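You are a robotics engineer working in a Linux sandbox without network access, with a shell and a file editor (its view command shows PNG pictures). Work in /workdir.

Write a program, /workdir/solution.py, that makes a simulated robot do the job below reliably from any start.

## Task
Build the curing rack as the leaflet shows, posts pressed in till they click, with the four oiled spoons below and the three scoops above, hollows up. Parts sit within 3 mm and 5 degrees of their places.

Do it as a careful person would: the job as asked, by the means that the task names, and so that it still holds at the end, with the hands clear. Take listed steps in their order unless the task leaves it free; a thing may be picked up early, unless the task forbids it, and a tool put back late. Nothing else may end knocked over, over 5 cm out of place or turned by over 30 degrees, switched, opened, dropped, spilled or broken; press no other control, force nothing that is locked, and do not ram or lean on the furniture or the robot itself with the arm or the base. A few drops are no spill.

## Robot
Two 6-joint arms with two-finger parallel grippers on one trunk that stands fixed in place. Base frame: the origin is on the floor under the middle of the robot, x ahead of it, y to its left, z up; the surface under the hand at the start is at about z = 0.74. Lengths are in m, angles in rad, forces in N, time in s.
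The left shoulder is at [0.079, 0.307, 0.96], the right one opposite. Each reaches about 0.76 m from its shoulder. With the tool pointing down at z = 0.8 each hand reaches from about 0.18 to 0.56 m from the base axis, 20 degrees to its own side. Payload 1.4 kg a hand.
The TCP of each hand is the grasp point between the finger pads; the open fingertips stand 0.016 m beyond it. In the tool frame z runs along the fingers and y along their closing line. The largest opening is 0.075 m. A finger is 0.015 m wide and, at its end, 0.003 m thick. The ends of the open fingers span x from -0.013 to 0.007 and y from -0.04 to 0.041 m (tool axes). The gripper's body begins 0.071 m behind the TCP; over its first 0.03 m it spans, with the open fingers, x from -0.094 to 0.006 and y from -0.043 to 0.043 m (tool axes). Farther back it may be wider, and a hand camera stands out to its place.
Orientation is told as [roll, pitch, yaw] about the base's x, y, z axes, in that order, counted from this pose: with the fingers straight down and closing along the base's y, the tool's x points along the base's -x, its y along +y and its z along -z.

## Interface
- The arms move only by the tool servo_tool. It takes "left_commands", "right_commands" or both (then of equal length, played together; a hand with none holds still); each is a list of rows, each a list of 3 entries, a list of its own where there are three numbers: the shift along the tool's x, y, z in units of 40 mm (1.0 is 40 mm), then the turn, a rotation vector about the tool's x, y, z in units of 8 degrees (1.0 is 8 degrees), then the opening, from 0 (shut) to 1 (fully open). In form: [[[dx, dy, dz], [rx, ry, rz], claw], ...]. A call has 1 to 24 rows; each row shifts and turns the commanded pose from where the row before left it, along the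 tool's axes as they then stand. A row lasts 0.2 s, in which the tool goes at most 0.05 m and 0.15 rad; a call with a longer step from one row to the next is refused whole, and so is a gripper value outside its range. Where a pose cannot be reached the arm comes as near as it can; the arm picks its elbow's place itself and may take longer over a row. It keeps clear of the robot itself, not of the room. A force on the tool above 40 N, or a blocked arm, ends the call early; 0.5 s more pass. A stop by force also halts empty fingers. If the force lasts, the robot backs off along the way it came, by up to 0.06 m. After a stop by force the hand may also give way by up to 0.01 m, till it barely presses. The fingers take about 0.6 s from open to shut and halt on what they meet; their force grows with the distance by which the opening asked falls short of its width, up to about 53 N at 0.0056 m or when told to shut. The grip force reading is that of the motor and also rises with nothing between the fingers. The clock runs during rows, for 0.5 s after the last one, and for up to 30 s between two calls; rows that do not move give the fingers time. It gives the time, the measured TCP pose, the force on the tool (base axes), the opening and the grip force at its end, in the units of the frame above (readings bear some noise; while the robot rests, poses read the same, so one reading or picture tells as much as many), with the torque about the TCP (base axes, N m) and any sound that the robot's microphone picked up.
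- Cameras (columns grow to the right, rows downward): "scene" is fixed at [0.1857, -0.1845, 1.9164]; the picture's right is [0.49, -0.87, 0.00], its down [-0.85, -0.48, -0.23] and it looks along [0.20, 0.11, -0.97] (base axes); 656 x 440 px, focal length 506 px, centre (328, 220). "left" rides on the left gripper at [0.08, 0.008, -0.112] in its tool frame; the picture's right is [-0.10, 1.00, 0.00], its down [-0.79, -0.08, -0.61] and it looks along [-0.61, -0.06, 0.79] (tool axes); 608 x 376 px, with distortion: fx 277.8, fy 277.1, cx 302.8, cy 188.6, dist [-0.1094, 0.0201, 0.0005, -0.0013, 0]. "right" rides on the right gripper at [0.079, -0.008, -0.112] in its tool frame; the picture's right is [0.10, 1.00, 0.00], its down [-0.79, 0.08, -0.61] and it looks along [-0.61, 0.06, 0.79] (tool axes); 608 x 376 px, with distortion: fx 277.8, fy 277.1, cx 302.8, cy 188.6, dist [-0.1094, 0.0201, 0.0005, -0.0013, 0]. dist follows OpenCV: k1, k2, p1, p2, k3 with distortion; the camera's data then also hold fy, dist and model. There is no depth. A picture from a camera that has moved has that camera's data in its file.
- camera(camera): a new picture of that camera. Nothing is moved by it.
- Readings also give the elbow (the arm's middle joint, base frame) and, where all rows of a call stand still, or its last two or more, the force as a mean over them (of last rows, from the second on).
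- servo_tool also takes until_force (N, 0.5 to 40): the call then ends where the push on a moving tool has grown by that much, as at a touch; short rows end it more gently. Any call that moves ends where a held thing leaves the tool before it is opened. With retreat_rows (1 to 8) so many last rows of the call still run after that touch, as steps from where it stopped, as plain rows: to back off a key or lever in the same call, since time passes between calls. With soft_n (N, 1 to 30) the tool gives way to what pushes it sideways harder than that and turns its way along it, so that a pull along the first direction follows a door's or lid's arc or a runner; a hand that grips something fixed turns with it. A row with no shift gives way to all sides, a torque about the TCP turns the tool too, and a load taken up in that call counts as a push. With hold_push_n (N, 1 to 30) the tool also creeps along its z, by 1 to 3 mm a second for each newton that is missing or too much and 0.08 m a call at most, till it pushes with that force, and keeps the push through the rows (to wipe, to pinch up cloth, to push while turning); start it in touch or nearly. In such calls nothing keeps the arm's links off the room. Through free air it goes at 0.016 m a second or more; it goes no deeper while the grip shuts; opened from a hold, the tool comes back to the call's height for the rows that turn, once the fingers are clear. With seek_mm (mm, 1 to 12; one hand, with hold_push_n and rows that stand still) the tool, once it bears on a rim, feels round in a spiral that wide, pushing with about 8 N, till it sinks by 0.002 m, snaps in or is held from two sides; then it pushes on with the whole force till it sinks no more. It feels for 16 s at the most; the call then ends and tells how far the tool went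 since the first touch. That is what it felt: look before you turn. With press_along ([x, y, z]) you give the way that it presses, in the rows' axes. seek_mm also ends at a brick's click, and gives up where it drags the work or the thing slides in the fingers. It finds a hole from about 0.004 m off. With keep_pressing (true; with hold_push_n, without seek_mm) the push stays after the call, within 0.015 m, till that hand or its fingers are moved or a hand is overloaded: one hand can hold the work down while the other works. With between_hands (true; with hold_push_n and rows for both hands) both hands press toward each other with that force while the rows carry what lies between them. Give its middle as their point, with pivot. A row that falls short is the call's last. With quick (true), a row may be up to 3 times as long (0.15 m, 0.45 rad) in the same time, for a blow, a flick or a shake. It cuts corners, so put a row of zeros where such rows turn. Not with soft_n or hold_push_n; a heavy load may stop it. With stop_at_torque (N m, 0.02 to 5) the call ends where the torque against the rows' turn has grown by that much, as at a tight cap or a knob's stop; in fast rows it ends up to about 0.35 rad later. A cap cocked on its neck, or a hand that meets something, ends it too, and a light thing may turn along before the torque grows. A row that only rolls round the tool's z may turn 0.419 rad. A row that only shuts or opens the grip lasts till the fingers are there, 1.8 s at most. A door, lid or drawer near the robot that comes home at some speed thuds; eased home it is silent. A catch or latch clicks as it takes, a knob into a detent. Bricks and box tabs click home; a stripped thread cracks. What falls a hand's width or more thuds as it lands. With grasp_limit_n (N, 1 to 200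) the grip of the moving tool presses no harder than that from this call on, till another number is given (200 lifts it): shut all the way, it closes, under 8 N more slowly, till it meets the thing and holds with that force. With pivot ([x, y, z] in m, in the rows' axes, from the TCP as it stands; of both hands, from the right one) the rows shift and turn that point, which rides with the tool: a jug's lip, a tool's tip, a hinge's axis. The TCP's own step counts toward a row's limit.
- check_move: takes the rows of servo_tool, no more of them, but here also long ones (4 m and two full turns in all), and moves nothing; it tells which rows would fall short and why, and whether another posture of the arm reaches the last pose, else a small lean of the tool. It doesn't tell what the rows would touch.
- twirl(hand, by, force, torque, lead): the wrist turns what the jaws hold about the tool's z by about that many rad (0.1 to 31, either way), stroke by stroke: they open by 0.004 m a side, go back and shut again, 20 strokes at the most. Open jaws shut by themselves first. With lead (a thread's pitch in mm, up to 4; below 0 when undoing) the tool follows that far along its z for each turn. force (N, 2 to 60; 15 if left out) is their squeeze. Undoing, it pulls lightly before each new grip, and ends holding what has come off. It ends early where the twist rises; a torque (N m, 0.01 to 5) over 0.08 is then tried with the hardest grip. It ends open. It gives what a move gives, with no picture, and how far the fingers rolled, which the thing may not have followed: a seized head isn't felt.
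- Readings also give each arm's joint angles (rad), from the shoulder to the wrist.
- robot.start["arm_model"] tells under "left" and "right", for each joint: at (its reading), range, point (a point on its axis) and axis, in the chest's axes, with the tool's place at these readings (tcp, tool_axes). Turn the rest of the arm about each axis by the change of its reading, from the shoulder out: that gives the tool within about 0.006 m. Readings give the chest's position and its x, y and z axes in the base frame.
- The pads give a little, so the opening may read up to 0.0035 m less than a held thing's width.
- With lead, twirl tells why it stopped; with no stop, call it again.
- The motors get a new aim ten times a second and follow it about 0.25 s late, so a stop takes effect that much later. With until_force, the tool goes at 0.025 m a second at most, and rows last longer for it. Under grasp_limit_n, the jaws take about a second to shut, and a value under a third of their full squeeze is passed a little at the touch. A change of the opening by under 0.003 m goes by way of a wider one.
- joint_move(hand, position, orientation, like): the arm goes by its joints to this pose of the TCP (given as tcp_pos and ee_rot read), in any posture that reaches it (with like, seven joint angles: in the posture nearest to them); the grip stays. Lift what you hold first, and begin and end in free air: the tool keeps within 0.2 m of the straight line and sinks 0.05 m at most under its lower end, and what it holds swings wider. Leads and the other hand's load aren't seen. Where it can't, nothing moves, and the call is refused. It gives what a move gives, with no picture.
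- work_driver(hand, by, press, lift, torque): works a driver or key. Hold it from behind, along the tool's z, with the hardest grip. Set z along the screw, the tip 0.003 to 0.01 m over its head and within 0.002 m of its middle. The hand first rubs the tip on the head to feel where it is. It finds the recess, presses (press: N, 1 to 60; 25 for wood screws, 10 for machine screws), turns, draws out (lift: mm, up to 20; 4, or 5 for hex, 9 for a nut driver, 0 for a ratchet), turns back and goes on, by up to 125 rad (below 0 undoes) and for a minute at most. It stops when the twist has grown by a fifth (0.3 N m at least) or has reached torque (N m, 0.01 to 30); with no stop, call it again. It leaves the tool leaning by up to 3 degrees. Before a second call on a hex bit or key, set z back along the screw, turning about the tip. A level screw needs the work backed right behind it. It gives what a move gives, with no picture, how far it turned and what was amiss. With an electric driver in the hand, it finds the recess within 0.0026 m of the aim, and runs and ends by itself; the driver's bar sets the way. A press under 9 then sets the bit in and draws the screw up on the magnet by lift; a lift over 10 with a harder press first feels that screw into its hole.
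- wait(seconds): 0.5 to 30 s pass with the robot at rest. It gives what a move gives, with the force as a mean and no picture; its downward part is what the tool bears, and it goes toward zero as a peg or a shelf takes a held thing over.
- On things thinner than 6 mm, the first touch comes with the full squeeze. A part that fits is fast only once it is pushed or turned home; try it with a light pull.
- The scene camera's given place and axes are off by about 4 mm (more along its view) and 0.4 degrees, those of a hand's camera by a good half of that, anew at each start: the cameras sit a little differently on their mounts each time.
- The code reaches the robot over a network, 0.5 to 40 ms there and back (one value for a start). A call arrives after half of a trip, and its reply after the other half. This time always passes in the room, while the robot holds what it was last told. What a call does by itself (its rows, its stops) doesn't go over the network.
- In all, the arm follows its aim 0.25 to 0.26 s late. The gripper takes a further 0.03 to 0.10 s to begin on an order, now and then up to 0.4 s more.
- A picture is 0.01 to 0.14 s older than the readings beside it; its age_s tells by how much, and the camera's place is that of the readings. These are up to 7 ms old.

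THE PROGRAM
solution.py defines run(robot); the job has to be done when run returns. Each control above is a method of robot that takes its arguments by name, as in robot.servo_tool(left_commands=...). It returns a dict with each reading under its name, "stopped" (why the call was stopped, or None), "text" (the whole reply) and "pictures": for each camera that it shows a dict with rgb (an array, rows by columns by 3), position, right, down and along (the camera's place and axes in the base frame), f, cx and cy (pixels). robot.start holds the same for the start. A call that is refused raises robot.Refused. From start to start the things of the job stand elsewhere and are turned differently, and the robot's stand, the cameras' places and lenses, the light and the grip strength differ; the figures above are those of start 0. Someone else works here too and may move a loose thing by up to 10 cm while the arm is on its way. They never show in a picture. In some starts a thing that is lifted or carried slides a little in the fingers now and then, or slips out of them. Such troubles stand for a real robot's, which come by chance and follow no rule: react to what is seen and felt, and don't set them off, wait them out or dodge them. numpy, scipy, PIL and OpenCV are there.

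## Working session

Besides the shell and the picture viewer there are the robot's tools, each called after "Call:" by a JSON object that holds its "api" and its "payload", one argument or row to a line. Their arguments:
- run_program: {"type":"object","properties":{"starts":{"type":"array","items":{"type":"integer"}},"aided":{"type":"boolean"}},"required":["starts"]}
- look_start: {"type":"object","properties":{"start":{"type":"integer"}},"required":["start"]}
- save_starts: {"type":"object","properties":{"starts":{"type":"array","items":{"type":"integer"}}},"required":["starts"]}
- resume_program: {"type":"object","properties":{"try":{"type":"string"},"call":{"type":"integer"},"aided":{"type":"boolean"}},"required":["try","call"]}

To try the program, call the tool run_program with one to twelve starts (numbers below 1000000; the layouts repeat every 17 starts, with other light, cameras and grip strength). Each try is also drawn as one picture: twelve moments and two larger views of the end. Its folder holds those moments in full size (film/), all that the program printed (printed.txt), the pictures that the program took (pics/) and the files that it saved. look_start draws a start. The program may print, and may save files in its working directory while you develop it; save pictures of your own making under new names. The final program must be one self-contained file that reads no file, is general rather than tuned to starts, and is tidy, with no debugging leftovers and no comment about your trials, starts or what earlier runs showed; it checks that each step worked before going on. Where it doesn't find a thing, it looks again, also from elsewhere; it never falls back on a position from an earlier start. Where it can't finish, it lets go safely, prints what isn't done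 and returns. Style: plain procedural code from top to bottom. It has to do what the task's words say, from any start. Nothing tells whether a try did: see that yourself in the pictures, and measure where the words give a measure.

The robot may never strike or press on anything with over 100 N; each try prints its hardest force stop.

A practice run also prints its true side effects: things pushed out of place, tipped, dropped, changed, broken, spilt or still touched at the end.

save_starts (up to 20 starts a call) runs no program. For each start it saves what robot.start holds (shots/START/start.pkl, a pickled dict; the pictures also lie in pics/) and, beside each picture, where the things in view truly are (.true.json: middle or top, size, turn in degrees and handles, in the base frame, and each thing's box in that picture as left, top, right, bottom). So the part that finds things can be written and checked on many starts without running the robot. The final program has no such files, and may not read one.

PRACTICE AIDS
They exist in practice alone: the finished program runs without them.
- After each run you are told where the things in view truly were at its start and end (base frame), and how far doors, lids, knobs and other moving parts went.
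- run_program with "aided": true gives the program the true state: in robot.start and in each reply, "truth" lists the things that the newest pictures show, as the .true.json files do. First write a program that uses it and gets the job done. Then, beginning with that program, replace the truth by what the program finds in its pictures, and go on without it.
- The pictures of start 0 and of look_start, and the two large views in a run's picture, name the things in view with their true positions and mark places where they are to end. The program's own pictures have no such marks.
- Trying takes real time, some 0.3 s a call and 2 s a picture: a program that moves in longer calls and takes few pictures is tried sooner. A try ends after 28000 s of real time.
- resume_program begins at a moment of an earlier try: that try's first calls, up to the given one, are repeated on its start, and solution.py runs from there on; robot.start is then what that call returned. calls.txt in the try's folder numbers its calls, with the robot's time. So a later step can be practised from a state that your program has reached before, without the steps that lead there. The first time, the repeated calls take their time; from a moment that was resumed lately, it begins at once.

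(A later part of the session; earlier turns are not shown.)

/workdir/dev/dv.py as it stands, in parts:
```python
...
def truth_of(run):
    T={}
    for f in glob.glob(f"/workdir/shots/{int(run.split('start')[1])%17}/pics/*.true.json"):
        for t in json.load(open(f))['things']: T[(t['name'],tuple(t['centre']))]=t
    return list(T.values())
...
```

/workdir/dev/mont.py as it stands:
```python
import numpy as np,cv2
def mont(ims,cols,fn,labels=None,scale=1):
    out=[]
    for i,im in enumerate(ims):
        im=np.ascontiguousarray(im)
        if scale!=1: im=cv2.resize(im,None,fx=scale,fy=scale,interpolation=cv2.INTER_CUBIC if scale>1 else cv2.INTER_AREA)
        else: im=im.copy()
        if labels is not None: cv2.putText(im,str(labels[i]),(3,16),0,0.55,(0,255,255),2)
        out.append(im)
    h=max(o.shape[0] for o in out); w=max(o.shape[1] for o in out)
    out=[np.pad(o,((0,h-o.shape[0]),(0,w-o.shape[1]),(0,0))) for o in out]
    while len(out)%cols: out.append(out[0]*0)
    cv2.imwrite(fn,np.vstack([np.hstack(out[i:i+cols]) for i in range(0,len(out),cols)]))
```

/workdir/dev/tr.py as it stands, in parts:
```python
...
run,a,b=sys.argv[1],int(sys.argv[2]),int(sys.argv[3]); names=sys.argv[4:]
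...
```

```bash
cd /workdir; sed -n 270,290p src/40_fit.py; sed -n 1,95p src/50_find.py; cat dev/hook.py
```

```text
    rays = unit(points[shown] - camera[:3, 3])
    others = [entry for entry in stage(state, view) if entry[0] is not thing]
    front, behind = render([(thing, world_pose(thing))], view, camera, rays), render(others, view, camera, rays)
    seen = log_colour(sample(view["rgb"], pixels[None, shown])[0])
    own, other = [log_colour(np.minimum(plain_colour(hit[3] + view["table"]), 255)) for hit in (front, behind)]
    spread = [0.6, 0.08, 0.12]
    telling = (front[0] < behind[0]) & (length((own - other) / spread) > 2) & (behind[2] != UNSEEN)
    alike = length((seen - own) / spread) < length((seen - other) / spread)
    return (telling & alike).sum(), (telling & ~alike).sum()


def accept(state, fit):
    fuse(state, fit["rows"], fit["information"], fit["gradient"])


# ---------------------------------------------------------------- finding things

CELL = 2.5
MAP_CORNER = np.array([130.0, -800.0])
MAP_SHAPE = (288, 680)
FIELD_CELL = np.array([5.0, 5.0, 10.0])
NOTHING = 255
COMBS = ("spoon bowl comb", "spoon handle comb", "scoop bowl comb", "scoop handle comb")
CARVED = ("spoon", "scoop")
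STOCK = {"post": 4, "spacer": 4, "spoon": 4, "scoop": 3, "holder": 1, "spoon rest": 1, "scoop rest": 1,
         **dict.fromkeys(COMBS, 1)}
SEARCH_SIGMA = np.array([5, 5, 0.15, 0.1 * DEG, 0.1 * DEG, 3 * DEG])
ASKEW_SIGMA = np.array([5, 5, 5, 14 * DEG, 6 * DEG, 4 * DEG])


def map_points(height, stride=1):
    x, y = np.meshgrid(*[np.arange(0, n, stride) * CELL for n in MAP_SHAPE], indexing="ij")
    return np.stack([x + MAP_CORNER[0], y + MAP_CORNER[1], np.full(x.shape, float(height))], -1)


def owners(state, view, things):
    """For each pixel, whether one of the things should show there or close by."""
    camera = world_pose(recall(state, view))
    width, height = view["size"] // 4
    pixels = np.stack(grid(np.arange(height), np.arange(width))[::-1], -1) * 4 + 1.5
    lens = np.array([[view["f"], 0, view["cx"]], [0, view["fy"], view["cy"]], [0, 0, 1]])
    rays = cv2.undistortPoints(pixels[:, None], lens, np.array(view["dist"], float))[:, 0]
    rays = unit(np.c_[rays, np.ones(len(rays))]) @ camera[:3, :3].T
    hit = cast([(t, world_pose(t)) for t in things], camera[:3, 3], rays)[1] >= 0
    hit = cv2.dilate(hit.reshape(height, width).astype(np.uint8), np.ones((3, 3)))
    return cv2.resize(hit, tuple(view["size"]), interpolation=cv2.INTER_NEAREST) > 0


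def labels_of(state, view):
    """The material that each pixel looks like; NOTHING where the hand itself shows."""
    if "labels" not in view:
        colour = log_colour(view["rgb"])
        best = np.full(colour.shape[:2], 14, np.float32)
        labels = np.full(colour.shape[:2], UNSEEN, np.uint8)
        for material, face, label in ((TABLE, 0, TABLE), (OAK, 0, OAK), (BEECH, 0, BEECH), (PALE, 0, PALE),
                                      (HOLLOW, 0, HOLLOW), (DARK, 0, DARK), (DARK, 1, DARK),
                                      (BEECH, 1, HOLE), (PAPER, 0, PAPER), (STEEL, 1, STEEL)):
            expected = log_colour(np.minimum(plain_colour(LOOKS[material, face] + view["table"]), 255))
            misfit = np.square((colour - expected.astype(np.float32)) / LOOKS[material, 2].astype(np.float32))
            misfit = misfit[..., 0] * (0.4 if material == TABLE else 1) + misfit[..., 1] + misfit[..., 2]
            labels[misfit < best] = label
            best = np.minimum(best, misfit)
        tool = state["tools"][view["hand"]]
        labels[owners(state, view, [t for t in state["things"] if t["parent"] is tool])] = NOTHING
        view["labels"] = labels
    return view["labels"]


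def look_up(state, view, image, points):
    """An image's values where points show in a view, and how well it sees them."""
    camera = world_pose(recall(state, view))
    pixels = project(view, apply(inverse(camera), points).astype(np.float32))
    values = cv2.remap(image, pixels[..., 0], pixels[..., 1], cv2.INTER_NEAREST, borderValue=NOTHING)
    drop = camera[2, 3] - points[..., 2]
    return values, (values != NOTHING) * (np.maximum(drop, 0) / length(points - camera[:3, 3])) ** 6


def top_view(state, views, height, materials):
    """Seen from above: the share of each map cell at a height that shows the materials."""
    points = map_points(height)
    found, seen = np.zeros((2,) + MAP_SHAPE, np.float32)
    for view in views:
        labels, weight = look_up(state, view, labels_of(state, view), points)
        found += weight * np.isin(labels, materials)
        seen += weight
    return found / (seen + 0.01), seen


def footprint(kind, pose, origin, size, cell=CELL):
    mask = np.zeros(size, np.uint8)
    for part in SHAPES[kind]["parts"]:
        corners = (apply(pose, part)[:, :2] - origin) / cell
        cv2.fillConvexPoly(mask, cv2.convexHull(np.round(corners[:, ::-1] * 16).astype(np.int32)), 1, shift=4)
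    return mask


def candidates(share, kind, attitude, yaws, count, least):
    """The poses at which a thing's footprint best matches a top view, with their scores."""
    radius = length(apply(attitude, SHAPES[kind]["corners"])[:, :2]).max() + 12
    stride = 2 if radius > 110 else 1
    share, cell = cv2.blur(share, (2 * stride - 1,) * 2)[::stride, ::stride], CELL * stride
    half, margin = int(radius / cell) + 1, np.ones((8 // stride + 1,) * 2)
    best, best_yaw = np.zeros((2,) + share.shape, np.float32)
    for yaw in yaws:
        inside = footprint(kind, turn(2, yaw * DEG) @ attitude, -half * cell, (2 * half + 1,) * 2, cell)
        ring = cv2.dilate(inside, margin) - (cv2.dilate(inside, np.ones((3, 3))) if stride == 1 else inside)
        kernel = inside / inside.sum() - ring / ring.sum()
        score = cv2.filter2D(share, -1, kernel.astype(np.float32), borderType=cv2.BORDER_CONSTANT)
        best_yaw[score > best] = yaw
        best = np.maximum(best, score)


# ---- development only
import pickle as _pk, time as _tm, sys as _sys, os as _os, traceback as _tb
np.set_printoptions(precision=1, suppress=True, linewidth=200)
_CAP = 2300
_N = dict(calls=0, looks=0, f=None, t=0)
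def _say(*a): print(f"[{_N['calls']} {_N['t']:.0f}s]", *a, file=_N['f'], flush=True)
class _Rec:
    def __init__(s, r):
        s.r = r; s.start = r.start; s.Refused = r.Refused; s.f = open('log.pkl', 'wb'); s.put('start', {}, r.start)
    def put(s, name, kw, rep):
        rep = dict(rep); rep.pop('text', None) if name == 'camera' else None
        rep['pictures'] = {c: dict(p, rgb=cv2.imencode('.png', p['rgb'], [cv2.IMWRITE_PNG_COMPRESSION, 1])[1]) for c, p in rep.get('pictures', {}).items()}
        _pk.dump((name, kw, rep), s.f); s.f.flush()
    def __getattr__(s, name):
        def f(**kw):
            rep = getattr(s.r, name)(**kw); s.put(name, kw, rep); _N['calls'] += 1; _N['t'] = rep.get('time', _N['t'])
            if _N['t'] > _CAP: raise TimeoutError('cap')
            if rep.get('stopped'): _say('   STOPPED', rep['stopped'])
            if rep.get('heard'): _say('   HEARD', rep['heard'])
            for l in rep.get('text', '').split('\n'):
                if 'out of reach' in l.lower(): _say('   TEXT', l[:200])
            return rep
        return f
def _dump(state, fn, *more):
    _pk.dump((dict(state, robot=None, reply={k: v for k, v in state['reply'].items() if k != 'pictures'}, **({} if fn.startswith('ck') else dict(field=None, table=None, heights=None))),) + more, open(fn, 'wb'))
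def _tw(P): t = twist_of(P); return np.r_[t[:3], t[3:] / DEG]
def _wrap(name):
    def deco(g):
        f = globals()[name]; globals()[name] = lambda *a, **k: g(f, *a, **k)
    return deco
@_wrap('look')
def _(f, state, hand, focus=()):
    before = [(t, t['pose']) for t in focus]; tp = state['tools'][hand]['pose']; _N['looks'] += 1
    _dump(state, f"lk/{_N['calls'] + 1}.pkl", hand, list(focus))
    v = f(state, hand, focus)
    _say('  look', hand, 'tool', _tw(inverse(tp) @ state['tools'][hand]['pose']), *[f"{t['kind']} {_tw(inverse(p) @ t['pose'])}" for t, p in before])
    im = cv2.resize(v['rgb'].clip(0, 255).astype('u1')[:, :, ::-1], None, fx=1.5, fy=1.5, interpolation=cv2.INTER_CUBIC)
    sc = stage(state, v); cam = world_pose(state['tools'][hand]['camera'])
    for i in range(len(sc)):
        e = outline(sc, i, v, cam, 120)
        if e is not None:
            pl, w = edge_peaks(v, e, 3)
            for p, k in zip(e['pixels'], (w * np.exp(-.5 * (pl / .8) ** 2)).max(1)):
                cv2.circle(im, tuple(int(x) for x in np.round(((p + .5) * 1.5 - .5) * 8)), 6, (255, 80, 0) if k > .4 else (0, 0, 255), -1, cv2.LINE_AA, 3)
    cv2.imwrite(f"lk/{_N['calls']}.jpg", im)
    return v
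@_wrap('forget')
def _(f, state, thing): _say('  FORGET', thing['kind'], world_pose(thing)[:3, 3]); return f(state, thing)
@_wrap('settle')
def _(f, state, hand, pose, *a):
    T = state['tools'][hand]; m0 = miss(T, pose); c0 = _N['calls']; _N['quiet'] = 1; f(state, hand, pose, *a); _N['quiet'] = 0
    _say('    settle', m0, '->', miss(T, pose), twist_of(T['pose'] @ inverse(pose))[3:] / DEG, 'n', _N['calls'] - c0, f"e{T['angles'][2]:.2f}")
@_wrap('lower')
def _(f, state, hand, pose):
    T = state['tools'][hand]; m0 = miss(T, pose); _N['quiet'] = 1; r = f(state, hand, pose); _N['quiet'] = 0
    _say('    lower', m0, '->', miss(T, pose), twist_of(T['pose'] @ inverse(pose))[3:] / DEG, 'F', np.array(state['reply'][hand + '_wrist_force'])); return r
@_wrap('slide')
def _(f, state, hand, pose, *a, **k):
    r = f(state, hand, pose, *a, **k); T = state['tools'][hand]
    if _N.get('quiet'): return r
    _say('    slide', pose[:3, 3], 'err', T['pose'][:3, 3] - pose[:3, 3], _tw(inverse(pose) @ T['pose'])[3:], 'F', np.array(state['reply'][hand + '_wrist_force'])); return r
@_wrap('travel')
def _(f, state, hand, pose, *a):
    r = f(state, hand, pose, *a); _say('  travel', hand, pose[:3, 3], r, 'err', state['tools'][hand]['pose'][:3, 3] - pose[:3, 3]); return r
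@_wrap('set_claw')
def _(f, state, hand, opening, **k):
    r = f(state, hand, opening, **k); _say('    claw', round(opening, 1), '->', round(state['tools'][hand]['opening'], 1)); return r
@_wrap('plan_fetch')
def _(f, state, things, goals):
    _dump(state, f"ck{_N['calls']}.pkl"); r = f(state, things, goals)
    if r is None: _say('PLAN NONE', goals[0]['kind'])
    else:
        P = world_pose(r['thing']) @ r['grip']
        _say('PLAN', goals[0]['kind'], goals[0]['pose'][:3, 3], r['hand'], 'at', P[:3, 3], f"tilt {np.arccos(-P[2, 2]) / DEG:.0f} pinch {r['pinch']} w {r['width']:.1f} cost {r['cost']:.1f}", 'direct' * r['direct'], 'skewed' * r['skewed'])
    return r
@_wrap('press')
def _(f, state, hand, goal):
    d = globals()['drive']; T = state['tools'][hand]; p0 = goal_pose(goal)
    def dd(*a, **k):
        r = d(*a, **k); _say('    press', _tw(inverse(p0) @ world_pose(T['held'])), 'F', np.array(state['reply'][hand + '_wrist_force'])); return r
    globals()['drive'] = dd
    try: return f(state, hand, goal)
    finally: globals()['drive'] = d
@_wrap('feel')
def _(f, state, hand, goal):
    r = f(state, hand, goal); _say(f'   feel {r:.1f} of {goal["entry"]}', _tw(inverse(goal_pose(goal)) @ world_pose(state['tools'][hand]['held']))); return r
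@_wrap('put')
def _(f, state, hand, goal):
    t = state['tools'][hand]['held']; r = f(state, hand, goal)
    _say(' put', r, goal['kind'], 'board' if goal['parent'] else 'table', goal['pose'][:3, 3], 'off', np.array(misplacement(t, goal)), 'fast' * t['fast']); return r
@_wrap('do_step')
def _(f, state, goals):
    r = f(state, goals); _say('STEP', goals[0]['kind'], r, *[np.array(misplacement(occupant(state, g, 15), g)) for g in goals if occupant(state, g, 15)]); return r
@_wrap('identify')
def _(f, state, views):
    m = missing(state); f(state, views); _say('IDENTIFY', len(views), m, '->', missing(state))
@_wrap('map_obstacles')
def _(f, state, views):
    f(state, views); _say('SURVEY missing', missing(state))
for _n in ('pick', 'engage', 'line_up', 'set_aside', 'thread', 'lay', 'plug'):
    @_wrap(_n)
    def _(f, *a, _n=_n):
        r = f(*a); _say(' ' + _n, r); return r
_run = run
def run(robot):
    cv2.setNumThreads(1); _os.makedirs('lk', exist_ok=True); _N['f'] = open('trace.txt', 'w')
    try: _run(_Rec(robot))
    except Exception: _say(_tb.format_exc()); print(_tb.format_exc()[-150:])
    print('cpu', round(_tm.process_time()), 'calls', _N['calls'], 'looks', _N['looks'])
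```

```bash
cd /workdir; cat dev/dv.py dev/mock.py dev/tr.py dev/lk.py dev/ov.py dev/jd.py dev/ed.py; ls runs dev; nproc; free -g
```

```text
import os; os.environ['OMP_NUM_THREADS']='1'; os.environ['OPENBLAS_NUM_THREADS']='1'
import pickle,numpy as np,cv2,time,types,sys
import sol; from sol import *
from mont import mont
np.set_printoptions(precision=2,suppress=True,linewidth=200)
NAMES={'drip board':'board','oiled spoon':'spoon','oiled scoop':'scoop','rack post':'post'}
def true_pose(t):
    k=NAMES.get(t['name'],t['name']); c=np.array(t['centre'])*1000
    return k,shift(c[0],c[1],c[2]-740)@turn(2,t['yaw']*DEG)@shift(0,0,-t['size'][2]*500)
def draw(state,view,things=None,scale=2,fits=()):
    im=cv2.resize(view['rgb'].clip(0,255).astype('u1')[:,:,::-1],None,fx=scale,fy=scale,interpolation=cv2.INTER_CUBIC)
    sc=stage(state,view); cam=view['pose'] if 'pose' in view and things=='fixed' else world_pose(state['tools'][view['hand']]['camera'])
    for i,(t,_) in enumerate(sc):
        e=outline(sc,i,view,cam,200)
        if e is None: continue
        pl,w=edge_peaks(view,e,3); s=(w*np.exp(-.5*(pl/.8)**2)).max(1)
        for p,k in zip(e['pixels'],s):
            cv2.circle(im,tuple(int(x) for x in np.round(((p+.5)*scale-.5)*8)),6,(255,80,0) if k>.4 else (0,0,255),-1,cv2.LINE_AA,3)
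    return im
def old(name):
    L=pickle.load(open(f'/workdir/runs/{name}/log.pkl','rb')); C=[l for l in L if l['tag']=='cal']
    st=dict(C[0]['read']); f={h:[l for l in C if l['cam']==h][0] for h in SIDE}
    st['pictures']={h:f[h]['pic'] for h in SIDE}
    for h in SIDE:
        for k in('_tcp_pos','_ee_rot'): st[h+k]=f[h]['read'][h+k]
    T={}
    for l in L:
        for t in l['truth']: T[(t['name'],tuple(t['centre']))]=t
    return L,C,new_state(types.SimpleNamespace(start=st)),list(T.values())
import json,glob
def readlog(run):
    f=open(f'/workdir/runs/{run}/log.pkl','rb')
    while True:
        try: n,kw,r=pickle.load(f)
        except Exception: return
        yield n,kw,r
def unpack(r):
    for p in r.get('pictures',{}).values():
        if p['rgb'].ndim<3: p['rgb']=cv2.imdecode(p['rgb'],1)
    return r
def truth_of(run):
    T={}
    for f in glob.glob(f"/workdir/shots/{int(run.split('start')[1])%17}/pics/*.true.json"):
        for t in json.load(open(f))['things']: T[(t['name'],tuple(t['centre']))]=t
    return list(T.values())
def survey_views(run,n=16):
    V=[]
    for name,kw,r in readlog(run):
        unpack(r)
        if name=='start': state=new_state(types.SimpleNamespace(start=r))
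        elif name=='camera':
            V.append(new_view(state,kw['camera'],r['pictures'][kw['camera']]))
            if len(V)==n: break
        else: take_readings(state,r)
    return state,V
def centre(t): s=SHAPES[t['kind']]; return apply(world_pose(t),((s['low']+s['high'])/2)[None])[0]
def yaw_of(P): return np.arctan2(P[1,0],P[0,0])/DEG
def tilt_of(P): return np.arccos(np.clip(P[2,2],-1,1))/DEG
def compare(state,T):
    b=[t for t in T if t['name']=='drip board'][0]; B=true_pose(b)[1]; E=state['board']['pose']
    if B[1,0]>0: B=B@turn(2,np.pi)
    A=shift(*B[:3,3]-E[:3,3]); out=[]; pairs=[]
    for t in T:
        k,P=true_pose(t); c=np.array(t['centre'])*1000-[0,0,740]; cand=things_of(state,k)
        if not cand: out.append('MISSING '+k); continue
        m=min(cand,key=lambda x:length(apply(A,centre(x)[None])[0]-c))
        if length(apply(A,centre(m)[None])[0]-c)>25: out.append('MISSING '+k)
        else: pairs.append((k,t,m,c))
    a=np.array([centre(m)[:2] for _,_,m,_ in pairs]); c=np.array([c[:2] for *_,c in pairs]); am,cm=a.mean(0),c.mean(0); th=np.angle(((c-cm)@[1,1j]*np.conj((a-am)@[1,1j])).sum())
    A=shift(*cm)@turn(2,th)@shift(*-am); errs=[]
    for k,t,m,c in pairs:
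        e=apply(A,centre(m)[None])[0]-c; P=A@world_pose(m); per=360 if k in('spoon','scoop') else 180; dy=(yaw_of(P)-t['yaw']+per/2)%per-per/2 if k not in('spacer','post') else 0; dt=tilt_of(P)-t['tilt']; errs.append(length(e))
        if length(e)>2.5 or abs(dy)>2 or abs(dt)>5: out.append(f"{k}{e.round(1)} dyaw {dy:.1f} tilt {tilt_of(P):.0f}/{t['tilt']}")
    return f'rms {np.sqrt(np.mean(np.square(errs))):.1f} gauge {cm-am} {th/DEG:.2f} '+'; '.join(out)
def topdown(state,V,z=16):
    P=map_points(z); acc=np.zeros(MAP_SHAPE+(3,)); W=np.zeros(MAP_SHAPE)
    for v in V:
        _,w=look_up(state,v,labels_of(state,v),P); cam=world_pose(recall(state,v)); w=w**2
        acc+=w[...,None]*sample(v['rgb'],project(v,apply(inverse(cam),P)))*np.array([95,110,100])/plain_colour(v['table']); W+=w
    im=(acc/(W[...,None]+1e-30)).clip(0,255).astype('u1')[:,:,::-1].copy()
    if 'heights' in state:
        H=cv2.resize(state['heights'],MAP_SHAPE[::-1],interpolation=cv2.INTER_NEAREST); col=cv2.applyColorMap((H*.9).clip(0,255).astype('u1'),cv2.COLORMAP_JET); im[H>0]=im[H>0]//2+col[H>0]//2
        cv2.drawContours(im,cv2.findContours(cv2.resize((state['table']>0).astype('u1'),MAP_SHAPE[::-1]),0,1)[0],-1,(255,255,0))
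    for t in state['things']:
        if t['slot'] is not None: cv2.drawContours(im,cv2.findContours(footprint(t['kind'],world_pose(t),MAP_CORNER,MAP_SHAPE),1,1)[0],-1,(255,0,255))
    return im[::-1,::-1].copy()
_P={}
def pics(run):
    if run not in _P: _P[run]={i:r['pictures'][kw['camera']] for i,(n,kw,r) in enumerate(readlog(run)) if n=='camera'}
    return _P[run]
def rgb_of(run,n):
    p=pics(run)[n]; return cv2.imdecode(p['rgb'],1) if p['rgb'].ndim<3 else p['rgb']
def lookstate(run,n):
    state,hand,focus=pickle.load(open(f'/workdir/runs/{run}/lk/{n}.pkl','rb')); pic=dict(pics(run)[n],rgb=rgb_of(run,n))
    state['robot']=types.SimpleNamespace(camera=lambda camera:dict(pictures={camera:pic})); return state,hand,focus
def zoom(rgb,x,y,w,h,s,gamma=1):
    im=cv2.resize(np.ascontiguousarray(rgb[max(0,y-h//2):y+h//2,max(0,x-w//2):x+w//2,::-1]).astype('u1'),None,fx=s,fy=s,interpolation=cv2.INTER_CUBIC); return (255*(im/255.)**gamma).astype('u1')
from dv import *
class Fake:
    def __init__(s,state):
        s.st=state; s.p={h:joint_frames(T['base'],T['angles'])[-1] for h,T in state['tools'].items()}; s.w=dict(left=75,right=75); s.t=0; s.width=12
    def reply(s):
        r=dict(stopped=None,text='click',time=s.t)
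        for h,P in s.p.items():
            r[h+'_tcp_pos']=(P[:3,3]+[0,0,740])/1000; r[h+'_ee_rot']=Rotation.from_matrix((P@turn(1,np.pi))[:3,:3]).as_euler('xyz'); r[h+'_gripper_width']=s.w[h]/1000; r[h+'_wrist_force']=[0,0,0]
        return r
    def servo_tool(s,**k):
        for h in SIDE:
            for d,r,c in k.get(h+'_commands',[]):
                assert length(np.array(d))*40<50 and length(np.array(r))*8*DEG<.15,(d,r)
                s.p[h]=s.p[h]@motion(np.r_[np.array(d)*40,np.array(r)*8*DEG]); s.w[h]=c*75 if c else s.width; s.t+=.2
        s.t+=.5
        return s.reply()
def wrap(name):
    def deco(g):
        f=getattr(sol,name); setattr(sol,name,lambda *a,**k:g(f,*a,**k))
    return deco
out=[]
sol.look=lambda *a,**k:None
sol.press=lambda state,*a:state.update(snaps=state['snaps']+1); sol.look_for=lambda *a:None
@wrap('plan_fetch')
def _(f,state,things,goals,*a):
    p=f(state,things,goals,*a)
    if p is None: out.append('FAIL'+goals[0]['kind']+str([centre(t)[:2].round().tolist() for t in things]))
    else: out.append(f"{p['thing']['kind'][:3]}:{p['hand'][0]}{p['cost']:.0f}{'s'*p['skewed']}{'>'*(not p['direct'])}"); state['robot'].width=p['width']
    return p
@wrap('plan_route')
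def _(f,state,tool,pose):
    r=f(state,tool,pose)
    if r is None: out.append(f"NOROUTE{tool['hand'][0]}{tool['pose'][:3,3].round()}{pose[:3,3].round()}{len(ways_out(state,tool,tool['pose']))},{len(ways_out(state,tool,pose))}")
    return r
for n in ('pick','put'):
    @wrap(n)
    def _(f,*a,n=n):
        r=f(*a)
        if not r: out.append('!'+n)
        return r
def load(run):
    state,_=pickle.load(open(f'st_{run}.pkl','rb')); state['lost']=[]; state['snaps']=0; state['surveys']=0; state['board']['adrift']=False; [t.update(failures=0,fast=False) for t in state['things'] if t['slot'] is not None]; state['field']=obstacle_field(state['heights'])
    for h,T in state['tools'].items():
        set_posture(state,h,readings_for(T,reach_for(T,PARK[h])[0]),75); T.update(barred=[],aim=T['angles'],command=joint_frames(T['base'],T['angles'])[-1])
    state['robot']=Fake(state); take_readings(state,state['robot'].reply()); return state
if __name__=='__main__':
  for run in sys.argv[1:]:
    state=load(run); out.clear(); t0=time.process_time(); all(sol.do_step(state,g) for g in job_steps(state['board']))
    print(run[-2:],f"{time.process_time()-t0:.0f}s sim {state['robot'].t:.0f}s",' '.join(out),flush=True)
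import sys,re
from dv import *
run,a,b=sys.argv[1],int(sys.argv[2]),int(sys.argv[3]); names=sys.argv[4:]
T={}
if names:
  for i,(n,kw,r) in enumerate(readlog(run)):
    if i>b: break
    if i>=a: T[i]=' '.join(f"<{t['centre'][0]*1000:.0f} {t['centre'][1]*1000:.0f} {t['centre'][2]*1000-740:.0f} y{t['yaw']:.0f} t{t['tilt']}>" for nm in names for t in r.get('truth',[]) if t['name']==nm)
last=None
for l in open(f'/workdir/runs/{run}/trace.txt'):
    m=re.match(r'\[(\d+) (\d+)s\] (.*)',l)
    if m and a<=int(m[1])<=b:
        s=re.sub(r'\s+',' ',m[3]).replace('[ ','[').replace(' ]',']').replace('-0. ','0 ').replace('. ',' ').replace('-0.]','0]').replace('.]',']').replace('[0 0 0 0 0 0]','0')
        t=T.get(int(m[1]),''); print(m[1],s[:170],t if t!=last else ''); last=t
import sys,cv2; from mont import mont
run=sys.argv[1]; ns=sys.argv[2:]
ims=[cv2.imread(f'../runs/{run}/lk/{n}.jpg') for n in ns]
mont(ims,2 if len(ns)<5 else 3,'../v/a.png',ns,1 if len(ns)<5 else .66)
import sys,re
for run in sys.argv[1:]:
    out=[]
    for l in open(f'/workdir/runs/{run}/trace.txt'):
        m=re.match(r'\[(\d+) (\d+)s\] (.*)',l)
        if not m: continue
        n,t,s=m.groups(); s=s.strip(); w=s.split()
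        if w[0]=='PLAN': out.append(f"| {n} "+(s if w[1]=='NONE' else ''.join(x[:3] for x in s[5:s.index('[')].split())+(':l' if ' left ' in s else ':r')+re.search(r'tilt (\d+)',s)[1]+('' if 'direct' in s else '>')+('s' if 'skewed' in s else '')))
        elif w[0] in('pick','line_up','engage','lay','thread','plug') and w[1]=='False': out.append('!'+w[0])
        elif w[0]=='travel' and 'False' in s: out.append('!travel')
        elif w[0]=='put': out.append('!put' if w[1]=='False' else re.sub(r'\s+',' ',s[s.index('off')+4:]).replace('[ ','[').replace(' fast','F').replace('. ',' '))
        elif w[0]=='feel': out.append('f'+w[1])
        elif w[0]=='FORGET': out.append(f'FORGET@{n}:'+w[1])
        elif w[0]=='IDENTIFY': out.append('ID'+w[1]+s[s.index('->'):].replace("'",''))
        elif w[0]=='STOPPED': out.append(f'STOP@{n}')
        elif w[0]=='HEARD': out.append(w[1])
        elif w[0]=='set_aside': out.append('ASIDE')
        elif w[0]=='SURVEY': out.append(s)
        elif w[0]=='STEP': out.append('\n' if 'True' in s else 'FAILED\n')
    print('==',run,' '.join(out))
from dv import *
run,hand,a,b=sys.argv[1],sys.argv[2],int(sys.argv[3]),int(sys.argv[4])
for i,(n,kw,r) in enumerate(readlog(run)):
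    if n=='start': base=new_state(types.SimpleNamespace(start=unpack(r)))['tools'][hand]['base']; C=read_pose(r,hand)
    if n!='servo_tool': continue
    for d,w,c in kw.get(hand+'_commands',[]): C=C@motion(np.r_[np.array(d)*40,np.array(w)*8*DEG])
    M=read_pose(r,hand)
    if r['stopped'] or 'out of reach' in r['text']: C=M
    if a<=i<=b:
        q=joint_angles(base,M)[0]; qc=joint_angles(base,C)[0]
        print(i,'q',(q/DEG).round(1),'cmd-q',((qc-q)/DEG).round(2),'dp',(C-M)[:3,3].round(1),'F',r[hand+'_wrist_force'])
    if i>b: break
def sub(p,a,b):
    p='/workdir/src/'+p; s=open(p).read(); assert s.count(a)>=1,(p,a); open(p,'w').write(s.replace(a,b))
def between(p,a,b,new):
    p='/workdir/src/'+p; s=open(p).read(); i=s.index(a); j=s.index(b,i) if b else len(s); open(p,'w').write(s[:i]+new+s[j:])
dev:
40_old.txt
D_005_start1.pkl
D_005_start10.pkl
D_005_start18.pkl
D_005_start3.pkl
J.pkl
__pycache__
an2.py
armfit.py
bench.py
bf.pkl
bfit.py
bias.py
cst.py
dbg.py
dv.py
ed.py
exp1.py
exp2.py
ffit.py
g_005_start1.pkl
g_005_start10.pkl
g_005_start18.pkl
g_005_start3.pkl
gauge.py
geo.py
held.py
hook.py
hook_x.py
jd.py
jl.py
kin.py
lag.py
lib0.py
lk.py
m2.py
m3.py
mock.py
mont.py
o.txt
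o1.txt
ortho.py
ov.py
p1.py
p2.py
p3.py
plot.py
prep.py
prof
pst.py
sfit.py
sfm.py
sfm_005_start1.pkl
sfm_005_start10.pkl
sfm_005_start18.pkl
sfm_005_start3.pkl
slips.py
sol.py
spfit.py
src_v1
st_006_start34.pkl
st_006_start35.pkl
st_006_start36.pkl
st_006_start37.pkl
st_006_start38.pkl
st_006_start39.pkl
st_006_start40.pkl
st_006_start41.pkl
st_006_start42.pkl
st_007_start43.pkl
st_007_start44.pkl
st_007_start45.pkl
st_007_start46.pkl
st_007_start47.pkl
st_007_start48.pkl
st_007_start49.pkl
st_007_start50.pkl
t.py
t1.py
t10.py
t11.py
t12.py
t13.py
t14.py
t15.py
t2.py
t3.py
t4.py
t5.py
t6.py
t7.py
t8.py
t9.py
tfind.py
tplan.py
tr.py

runs:
002_start1
003_start1
004_start1
004_start18
005_start1
005_start10
005_start18
005_start3
006_start34
006_start35
006_start36
006_start37
006_start38
006_start39
006_start40
006_start41
006_start42
007_start43
007_start44
007_start45
007_start46
007_start47
007_start48
007_start49
007_start50
008_start1
008_start3
009_start3
010_start52
010_start53
010_start54
010_start55
010_start56
010_start57
010_start60
010_start61
011_start1
012_start1
012_start2
012_start3
012_start4
012_start5
012_start6
013_start1
013_start2
013_start5
014_start1
014_start2
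015_start53
015_start55
015_start56
015_start57
015_start58
015_start63
015_start64
015_start66
2
               total        used        free      shared  buff/cache   available
Mem:               3           0           3           0           0           3
Swap:              0           0           0
```

```bash
cd /workdir/dev; python ov.py 015_start55 015_start66 015_start63 015_start58; grep -h "lower" ../runs/015_start66/trace.txt | head -50
```

```text
== 015_start55 SURVEY missing [] | 36 pos:r40 f10.0 snap [0.3 0.2]F | 81 pos:r20 f10.8 f10.0 snap [0.4 0.2]F | 135 pos:r20 f8.3 snap [0.3 0.3]F | 182 pos:r10 f10.9 f11.6 f11.0 f11.4 f12.6 f12.0 !engage !plug !put f6.9 snap [0.7 0.6]F 
 | 317 spobowcom:r30 f78.1 f65.0 f2.4 [0.6 0.4]F 
 | 352 spohancom:r10 f81.7 f66.1 f2.0 [0.2 0.4]F 
 | 400 spo:l0> f8.3 [2.4 1.1] | 426 spo:r10 f0.6 [0.3 0.5] | 467 spo:l30 f0.2 [1.6 0.6] | 498 spo:l20 f1.7 [1.8 0.4] | 534 spo:l10 f0.3 [0.4 0.4] | 560 spo:r20 f0.6 [1.5 0.6] | 598 spo:r30 f1.7 [0.6 0.6] 
 | 641 spa:l20 f54.8 f-1.1 [0.5 0.1]F | 668 spa:l0 f55.7 f1.6 [0.5 0.1]F | 693 spa:r12 f55.0 f2.0 [0.5 0.2]F | 720 spa:r0 f54.7 f2.9 [0.8 0.5]F 
 | 759 scobowcom:r38 !pick | 762 scobowcom:r38 f32.5 f17.2 f-0.2 [0.3 0.2]F 
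 | 793 scohancom:r10 f32.6 f18.3 f1.1 [0.3 0.3]F 
 | 829 sco:l1> f1.2 [1.6 0.3] | 854 sco:r20 f1.7 [2.1 1.7] | 896 sco:l9> f1.2 [1.8 0.5] | 922 sco:r10 f0.7 [1.5 0.7] | 961 sco:r20 f0.7 [1.7 1.3] | 999 sco:l25s f0.9 [2 0.4] | 1045 sco:r20 f1.4 [0.2 0.4] | 1117 sco:r30 f0.5 [0.7 0.2] 

== 015_start66 SURVEY missing [] | 36 pos:l30 f7.0 snap [0.9 1 ]F | 64 pos:l20 !travel !pick | 65 pos:l30 f8.5 f-0.8 snap [0.4 0.6]F | 104 pos:r20 f10.3 snap [0.4 0.4]F | 142 pos:r10 f8.4 snap [0.3 0.3]F 
 | 174 spobowcom:l20 f79.9 f64.5 f-0.1 [0.3 0.2]F 
 | 211 spohancom:r20 f76.8 f67.8 f3.3 [0.3 0.2]F 
 | 252 spo:l7> f0.6 [2.8 3.1] | 276 spo:l10 f0.3 [0.7 0.2] | 319 spo:l20 f1.3 [0.7 0.3] | 368 spo:l20 f-0.1 [1.3 0.3] | 397 spo:l10 f-0.4 [0.5 0.4] 
 | 426 spa:l0 f56.9 f4.1 [0.8 0.4]F | 457 spa:l0 f55.9 f-0.9 [0.8 0.3]F | 481 spa:l20 f54.6 f0.7 [1.1 0.7]F | 505 spa:l0 f53.9 f2.8 [0.2 0.1]F 
 | 532 scobowcom:r45 STOP@547 f36.4 f30.9 f16.9 f0.1 [0.2 0.3]F 
 | 604 scohancom:l20 f30.9 f18.0 f4.0 [0.1 0.4]F 
 | 637 sco:l30 f0.6 [1.1 1.5] | 708 sco:l45> f0.6 [2.2 0 ] | 734 sco:l0 f2.0 [0.5 0.8] | 800 sco:l47>s !pick | 808 sco:l47>s f1.1 [3.7 2.7] | 835 sco:l10 f1.4 [0.6 0.7] 

== 015_start63 SURVEY missing [] | 36 pos:r50 f10.2 snap [0.4 0.4]F | 71 pos:r30 f10.5 snap [0.6 0.5]F | 127 pos:r20 f10.9 f7.3 snap [1.1 0.9]F | 167 pos:r10 f7.3 snap [0.3 0.3]F 
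 | 199 spobowcom:r20> f0.6 [0.6 0.4] | 220 spobowcom:r25 f88.4 f92.7 f92.5 f89.8 f89.6 f89.9 !engage !thread !put f86.8 f89.5 f91.6 f86.3 f87.9 f91.4 !engage !thread !put f91.6 f90.7 f88.3 f89.9 f91.8 f87.5 !engage !thread !put f5.3 [0.7 0.2] | 508 spobowcom:r25 f89.6 f88.0 f88.8 f92.6 f90.9 f93.6 !engage !thread !put f93.5 f88.5 f90.3 f90.1 f91.4 f89.4 !engage !thread !put f91.0 f90.3 f89.5 f91.9 f90.4 f88.1 !engage !thread !put f4.5 [1.4 0.2] | 791 spobowcom:r25 f91.1 f93.9 f88.2 f90.2 f90.4 f89.3 !engage !thread !put f89.0 f89.5 f92.5 f89.4 f91.0 f90.3 !engage !thread !put f91.7 f89.8 f88.6 f89.1 f89.4 f87.0 !engage !thread !put f1.6 [1.1 0.8] | 1093 spobowcom:r25 f91.4 f90.2 f92.2 f92.5 f92.9 f92.9 !engage !thread !put f88.1 f88.0 f86.1 f91.6 f87.2 f92.6 !engage !thread !put f88.8 f91.1 f89.8 f89.3 f89.1 f91.8 !engage !thread !put f1.3 [0.4 0.4] | 1428 spobowcom:r25 f89.4 f92.4 f94.5 f90.4 f90.7 f87.7 !engage !thread !put f87.0 f90.7 f90.1 f89.8 f90.7 f90.8 !engage !thread !put f85.3 f90.8 f96.5 f86.4 f88.5
== 015_start58 SURVEY missing [] | 36 pos:l30 f7.6 snap [0.3 0.2]F | 70 pos:l30 f9.7 snap [0.3 0.3]F | 103 pos:l30 f9.4 f7.4 f-2.6 f-2.6 FORGET@156:post [3 0.]
[54 124s]     lower [-0.1 -0.6 12.7] -> [-0.4  0.2  2.4] [0.2 0.1 0.1] F [-3.9  0.9  6.4]
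[86 178s]     lower [-0.2  0.5 11.5] -> [-0.7  0.   3.7] [ 0.1 -0.1  0.1] F [-1.7  0.5  3.8]
[132 250s]     lower [-0.6  0.1 11.1] -> [-2.  -1.7  4.9] [-0.5  0.8 -0.1] F [-0.6  0.4  7.3]
[160 290s]     lower [-0.1 -0.2 10.2] -> [0.4 0.8 3.1] [-0.  -0.1  0. ] F [-6.5 -4.8  0.9]
[199 353s]     lower [-0.1 -0.1 13.1] -> [-0.3 -0.4  3.5] [-0.7  0.3  0.1] F [-0.1 -0.8  2.8]
[201 356s]     lower [-0.3 -0.5 14.5] -> [-0.6 -0.1 -0.4] [-0.1  0.6  0. ] F [-0.6  0.6  2.3]
[240 417s]     lower [ 0.5  0.1 13.8] -> [-0.6 -2.  -0.4] [-0.1  0.5  0.3] F [4.6 4.3 1.1]
[242 419s]     lower [-0.5 -1.7 11.4] -> [ 0.2 -0.5  2.2] [-0.1  0.4  0.3] F [-1.4 -1.1  2.5]
[271 471s]     lower [ 0.2 -0.2  4.6] -> [-0.6 -1.2  0.5] [0.  0.2 0.2] F [-4.1  4.1 11.5]
[298 512s]     lower [-0.7  0.1  9.9] -> [-1.2  0.9  5.6] [-1.   0.5 -0.1] F [-2.   1.   3.1]
[314 534s]     lower [ 0.8 -0.1  5.1] -> [-0.4  0.7  0.5] [-0.1  0.1  0.2] F [ 0.2 -0.3  2.6]
[342 578s]     lower [ 0.4 -0.1  9.3] -> [ 0.6 -1.8  2.1] [-1.2 -0.5  0.3] F [0.  0.2 2.5]
[352 591s]     lower [ 0.1 -0.4  4. ] -> [-2.2  0.2  1.9] [-0.4 -0.2  0.1] F [0.5 1.3 2.6]
[353 592s]     lower [-2.2  0.2 -1.6] -> [-2.1  0.1 -1.5] [-0.4 -0.3  0. ] F [-2.4  2.2  1.4]
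[358 599s]     lower [-0.8 -0.1  3.2] -> [-2.2  0.3  1. ] [-0.5 -0.1  0.1] F [-1.8  1.5  2.5]
[359 600s]     lower [-2.2  0.3 -2.5] -> [-2.   0.2 -2.1] [-0.5 -0.3  0.1] F [-1.3  1.5 -0.9]
[363 605s]     lower [ 0.4 -0.7  3.1] -> [-0.6 -0.6  1.3] [-0.8 -0.3  0.1] F [ 0.  -0.5  2.6]
[388 644s]     lower [0.8 0.5 9.2] -> [1.4 0.8 2.3] [ 0.1 -0.3  0.2] F [-0.8 -0.8  3.1]
[392 649s]     lower [0.4 0.4 4.4] -> [-0.8  0.5  0.4] [-0.2 -0.3  0.1] F [-1.7  0.2  3.2]
[413 682s]     lower [-0.9 -0.   9.5] -> [-0.3 -0.1 -0.7] [-0.5  0.3  0.3] F [-3.2  0.5  1.6]
[415 685s]     lower [-0.2 -0.4  2.9] -> [ 0.3 -0.3  0.1] [-0.7  0.2  0.5] F [-0.1  0.6  4.3]
[450 746s]     lower [ 0.2  0.7 15.5] -> [-0.4 -0.4  3.1] [ 0.6  0.5 -0.2] F [-1.4  1.8  2.1]
[474 784s]     lower [-0.8 -0.  14.4] -> [-1.5  1.2  2. ] [ 0.2  0.  -0.3] F [-0.4 -0.5  3.4]
[498 824s]     lower [ 0.2 -0.3 14.9] -> [-0.9 -0.8  1.5] [-0.2  0.5 -0.2] F [-0.7  0.6  2.8]
[522 862s]     lower [-1.   0.1 14.7] -> [-0.5  1.   1. ] [ 0.7  0.1 -0.2] F [ 2.5 -2.3  1.8]
[568 936s]     lower [ 0.2 -0.6 12.8] -> [-0.5 -1.3  5.3] [-0.2  0.1 -0.1] F [3.1 2.6 1.7]
[592 969s]     lower [-0.2  0.1 14.8] -> [-1.3  0.6  1.8] [0.2 0.2 0.1] F [-1.4 -0.4  3.3]
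[594 972s]     lower [-1.2  0.3 13.7] -> [-1.2 -0.3 -0.3] [0.  0.3 0.2] F [0.8 1.  2.1]
[625 1028s]     lower [-0.6 -0.1 13. ] -> [-0.5  0.6  1.1] [-0.1  0.2 -0.2] F [-0.2 -1.1  2.4]
[627 1031s]     lower [-0.2  0.  13. ] -> [ 0.2 -0.3 -0. ] [-0.3  0.3 -0.3] F [-0.9  0.1  2.4]
[660 1088s]     lower [-0.2  0.5  9.3] -> [-1.6  1.   1.3] [-0.2  1.   0.4] F [-1.1 -0.3  2. ]
[675 1108s]     lower [-0.5  0.   3.4] -> [-1.1  0.6  0.7] [-0.1  1.   0.4] F [ 0.5 -0.3  2.3]
[676 1109s]     lower [-1.1  0.6 -2.8] -> [-1.6  0.8 -2.8] [-0.1  1.   0.4] F [ 5.  -3.5  0.2]
[698 1138s]     lower [-0.8  0.3  3. ] -> [-1.3  1.1  2.1] [-0.4  1.1  0.5] F [ 1.8 -1.   1. ]
[699 1140s]     lower [-1.3  1.1 -1.4] -> [-1.2  0.8 -1.3] [-0.4  1.   0.5] F [-3.9  4.5 -0.4]
[703 1146s]     lower [ 0.  -0.6  3.8] -> [-1.3  1.5  0.7] [-0.3  1.2  0.5] F [-0.5  0.1  1.6]
[729 1194s]     lower [1.7 1.4 2.8] -> [2.5 0.8 0.8] [ 0.3 -0.   0.2] F [-1.5  1.7  3.3]
[761 1247s]     lower [0.1 0.1 8.9] -> [-0.2 -0.3  4.3] [-0.1  1.1  0. ] F [-0.3  0.7  3.2]
[775 1266s]     lower [-0.7 -0.6  2.8] -> [-2.3  0.3  1. ] [0.4 1.1 0.2] F [ 5.6 -2.9 -0.4]
[776 1267s]     lower [-2.3  0.3 -2.5] -> [-2.3 -0.  -2.2] [0.3 1.1 0.2] F [ 0.9  0.2 -2.3]
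[785 1279s]     lower [-0.2  0.8  3.5] -> [-1.   1.2  2.4] [0.9 1.2 0.5] F [-0.2  1.3  2.4]
[786 1281s]     lower [-1.   1.2 -1.1] -> [-3.   1.4 -2.4] [1.  1.4 0.4] F [ 3.5 -0.9  0.6]
[795 1292s]     lower [-0.5 -0.3  2.6] -> [-1.2  0.2  1.7] [0.7 0.8 0.5] F [ 5.8 -3.  -1.7]
[830 1351s]     lower [0.9 2.  3.3] -> [0.6 1.8 1.7] [ 1.   0.2 -0. ] F [-0.9  2.4  5.4]
[854 1394s]     lower [-0.1 -0.3  8.8] -> [-0.9  0.4  0.1] [ 0.1 -0.   0.2] F [-1.3  0.1  2.5]
[861 1403s]     lower [-0.2  0.2  2. ] -> [-0.2  0.5  1.6] [0.1 0.3 0.4] F [-3.4  1.1  1.7]
```

```bash
cd /workdir/dev; python tr.py 015_start63 218 275 'spoon bowl comb' 'drip board' | cut -c1-230; python - <<'E'
from dv import *
for l in range(17):
    T=truth_of(f'x_start{l}'); b=[t for t in T if t['name']=='drip board'][0]; print(l,b['centre'],b['yaw'])
E
```

```text
218  slide [523.3 -101.2 40.2] err [1.7 1.8 -1.2] [0.4 0 -0.1] F [-6.5 -3.1 0] <517 -73 29 y92 t0> <516 -23 9 y-89 t0>
219  slide [523.3 -101.2 78.3] err [0.7 1.5 -4.8] [0 0 -0.1] F [1.4 -0.3 -2.9] 
220  look right tool [0.9 -0.6 0.6 0.1 0.1 0] spoon bowl comb [-0.4 -0.5 -0.1 0.3 0.1 0.2] board [-0.4 -0.2 0 0 0 0.1] 
220  put True spoon bowl comb board [50 0 18] off [0.6 0.4]  
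220 PLAN spoon bowl comb [0 39 18] right at [523.7 -184.5 35.7] tilt 25 pinch [100 0 9] w 22.0 cost 15.1 direct  
223  travel right [523.7 -184.5 70.2] True err [0.7 0.1 -1.8] 
224  look right tool [1.2 -0.7 0.2 0.1 0.2 -0.2] spoon bowl comb [-0.3 0 0.2 -0.1 0 -0.1] 
225  slide [523.6 -185.4 65.4] err [-0.5 0.3 -0.4] [0.2 0.3 0.2] F [3.8 0.4 0.5] 
226  slide [523.6 -185.4 36] err [1.2 -0.3 2.9] [-0.2 0.2 0.1] F [-0.8 0 1.6] 
227  look right tool [0 0.6 -0.7 -0.1 0.1 0] spoon bowl comb [0 0 0 -0.1 0 0] 
228  settle [1.9 -0.6 3.4] -> [1.1 -0.5 1.1] [0.3 -0.1 -0.2] n 1 e1.28 
229  claw 0 -> 21.4 <518 -73 30 y91 t0> <516 -23 9 y-89 t0>
230  slide [523.7 -184.3 39.7] err [0.1 -0.2 -2.9] [-0.1 0 0] F [0.2 -0.9 0] <518 -73 30 y91 t1> <516 -23 9 y-89 t0>
231  slide [523.7 -184.3 70.9] err [-1.6 -1 -7.3] [0.3 -0.2 0.4] F [1.3 -1.1 -5.4] <516 -74 56 y91 t1> <516 -23 9 y-89 t0>
232  look right tool [-1.2 -0.5 0.7 0.1 -0.1 0.1] spoon bowl comb [1.1 0.4 -0.9 -0.1 0.2 0.2] 
232  pick True 
234  travel right [561.9 -135.4 138] True err [1.9 -0.5 -2.2] <557 -23 130 y91 t0> <516 -23 9 y-89 t0>
235  look right tool [-0.2 0.3 -1.2 -0.1 0 -0.1] spoon bowl comb [0.2 0 -0.1 0 0.1 0] board [-0.1 -0.2 0 0 0 0] 
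240  settle [2.6 -1.2 8] -> [0.2 0.2 0] [-0.4 -0.3 0] n 5 e0.81 <555 -23 121 y91 t1> <516 -23 9 y-89 t0>
241  look right tool [-0.6 0.2 0.2 0 0 0] spoon bowl comb [0 0 -0.2 0 0.1 0] board [-0.1 0 0 0 0 0] 
241  line_up True 
242  lower [0.5 -0.3 13.3] -> [-1.2 3.6 10.2] [1.2 -0.2 0] F [3.8 0 4.2] <554 -19 120 y91 t2> <516 -23 9 y-89 t0>
243  look right tool [0.8 0.2 -1 -0.1 0.1 -0.1] spoon bowl comb [0 0 -0.5 0 0.3 0] board 0 
243  feel 88.4 of 87 [3.5 1 86.6 -0.2 -0.9 0] 
244  slide [561.5 -135.5 125.3] err [0.9 2 4.6] [-0.3 0.7 0] F [-12.5 -0.8 -1.4] <556 -19 127 y91 t2> <516 -23 9 y-89 t0>
245  slide [561.5 -135.5 135.9] err [0 1.6 1.2] [0 0.7 0.2] F [-5.9 0.5 -3.3] <554 -20 133 y91 t2> <516 -23 9 y-89 t0>
246  look right tool [0.8 -0.3 0.5 0.1 0.1 0] spoon bowl comb [0.1 -0.1 0 0 0.1 0] board [0.1 0 0 0 0 0] 
249  settle [-0.2 3 10.6] -> [0.4 0 1.1] [0.6 0.2 -0.2] n 3 e0.81 <554 -21 125 y91 t2> <516 -23 9 y-89 t0>
250  look right tool [0.9 -0.3 -0.1 0 0.1 -0.1] spoon bowl comb [0 0 0.1 0 0 0] board [0.1 0 0 0 0 0] 
252  settle [-0.1 0.9 1.8] -> [-0.3 0 -0.4] [0.7 0.3 -0.1] n 2 e0.82 <554 -22 123 y91 t2> <516 -23 9 y-89 t0>
253  look right tool [0 0 -0.1 0 0 0] spoon bowl comb [0 0 0.1 0 0 0] board 0 
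253  line_up True 
254  lower [-0.4 0.1 13.8] -> [1.3 3.6 11.7] [2.4 -0.3 0.1] F [2.2 -0.4 7.4] <556 -19 122 y92 t4> <516 -23 9 y-89 t0>
255  look right tool [1.7 0.3 -1.3 -0.1 0.3 0] spoon bowl comb 0 board 0 
255  feel 92.7 of 87 [3.1 -1.7 88 -0.3 -2.3 0] 
256  slide [561.5 -136 129.3] err [1.1 -1.1 -5] [0 -0.2 -0.1] F [-1.4 -0.7 -3.5] <556 -25 119 y91 t1> <516 -23 9 y-89 t0>
257  slide [561.5 -136 135.6] err [1.7 -1.6 -4.9] [-0.1 -0.2 -0.1] F [14.2 0.5 -1.8] <557 -25 125 y91 t1> <516 -23 9 y-89 t0>
258  look right tool [-0.5 0.3 0.2 0 0 0] spoon bowl comb [0.1 0 0.4 0 -0.2 0] board [-0.1 0 0 0 0 0] 
268  settle [2.8 -1.3 2.6] -> [1.5 0 1.7] [-0.1 -0.3 0.2] n 10 e0.80 <556 -23 125 y92 t1> <516 -23 9 y-89 t0>
269  look right tool [0.3 0.1 -0.8 0 0.1 0] spoon bowl comb [0 0 0.1 0 0 0] board 0 
274  settle [1.8 -0.1 2.8] -> [-0.3 0.3 -0.3] [-0.1 0.5 0.1] n 5 e0.79 <554 -24 122 y92 t1> <516 -23 9 y-89 t0>
275  look right tool [-0.4 -0.1 -0.2 0 0 0] spoon bowl comb 0 board 0 
275  line_up True 
0 [0.487, -0.06, 0.749] -93.0
1 [0.446, 0.019, 0.749] 89.0
2 [0.43, 0.1, 0.749] -90.0
3 [0.43, -0.017, 0.749] 83.0
4 [0.493, -0.038, 0.749] 96.0
5 [0.451, 0.133, 0.749] -88.0
6 [0.492, 0.034, 0.749] -91.0
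7 [0.503, 0.202, 0.749] 92.0
8 [0.473, 0.036, 0.749] -87.0
9 [0.375, 0.005, 0.749] -89.0
10 [0.476, 0.069, 0.749] -88.0
11 [0.48, 0.05, 0.749] -90.0
12 [0.516, -0.023, 0.749] -89.0
13 [0.472, 0.036, 0.749] -82.0
14 [0.416, 0.044, 0.749] -93.0
15 [0.436, 0.135, 0.749] -91.0
16 [0.48, -0.05, 0.749] -90.0
```

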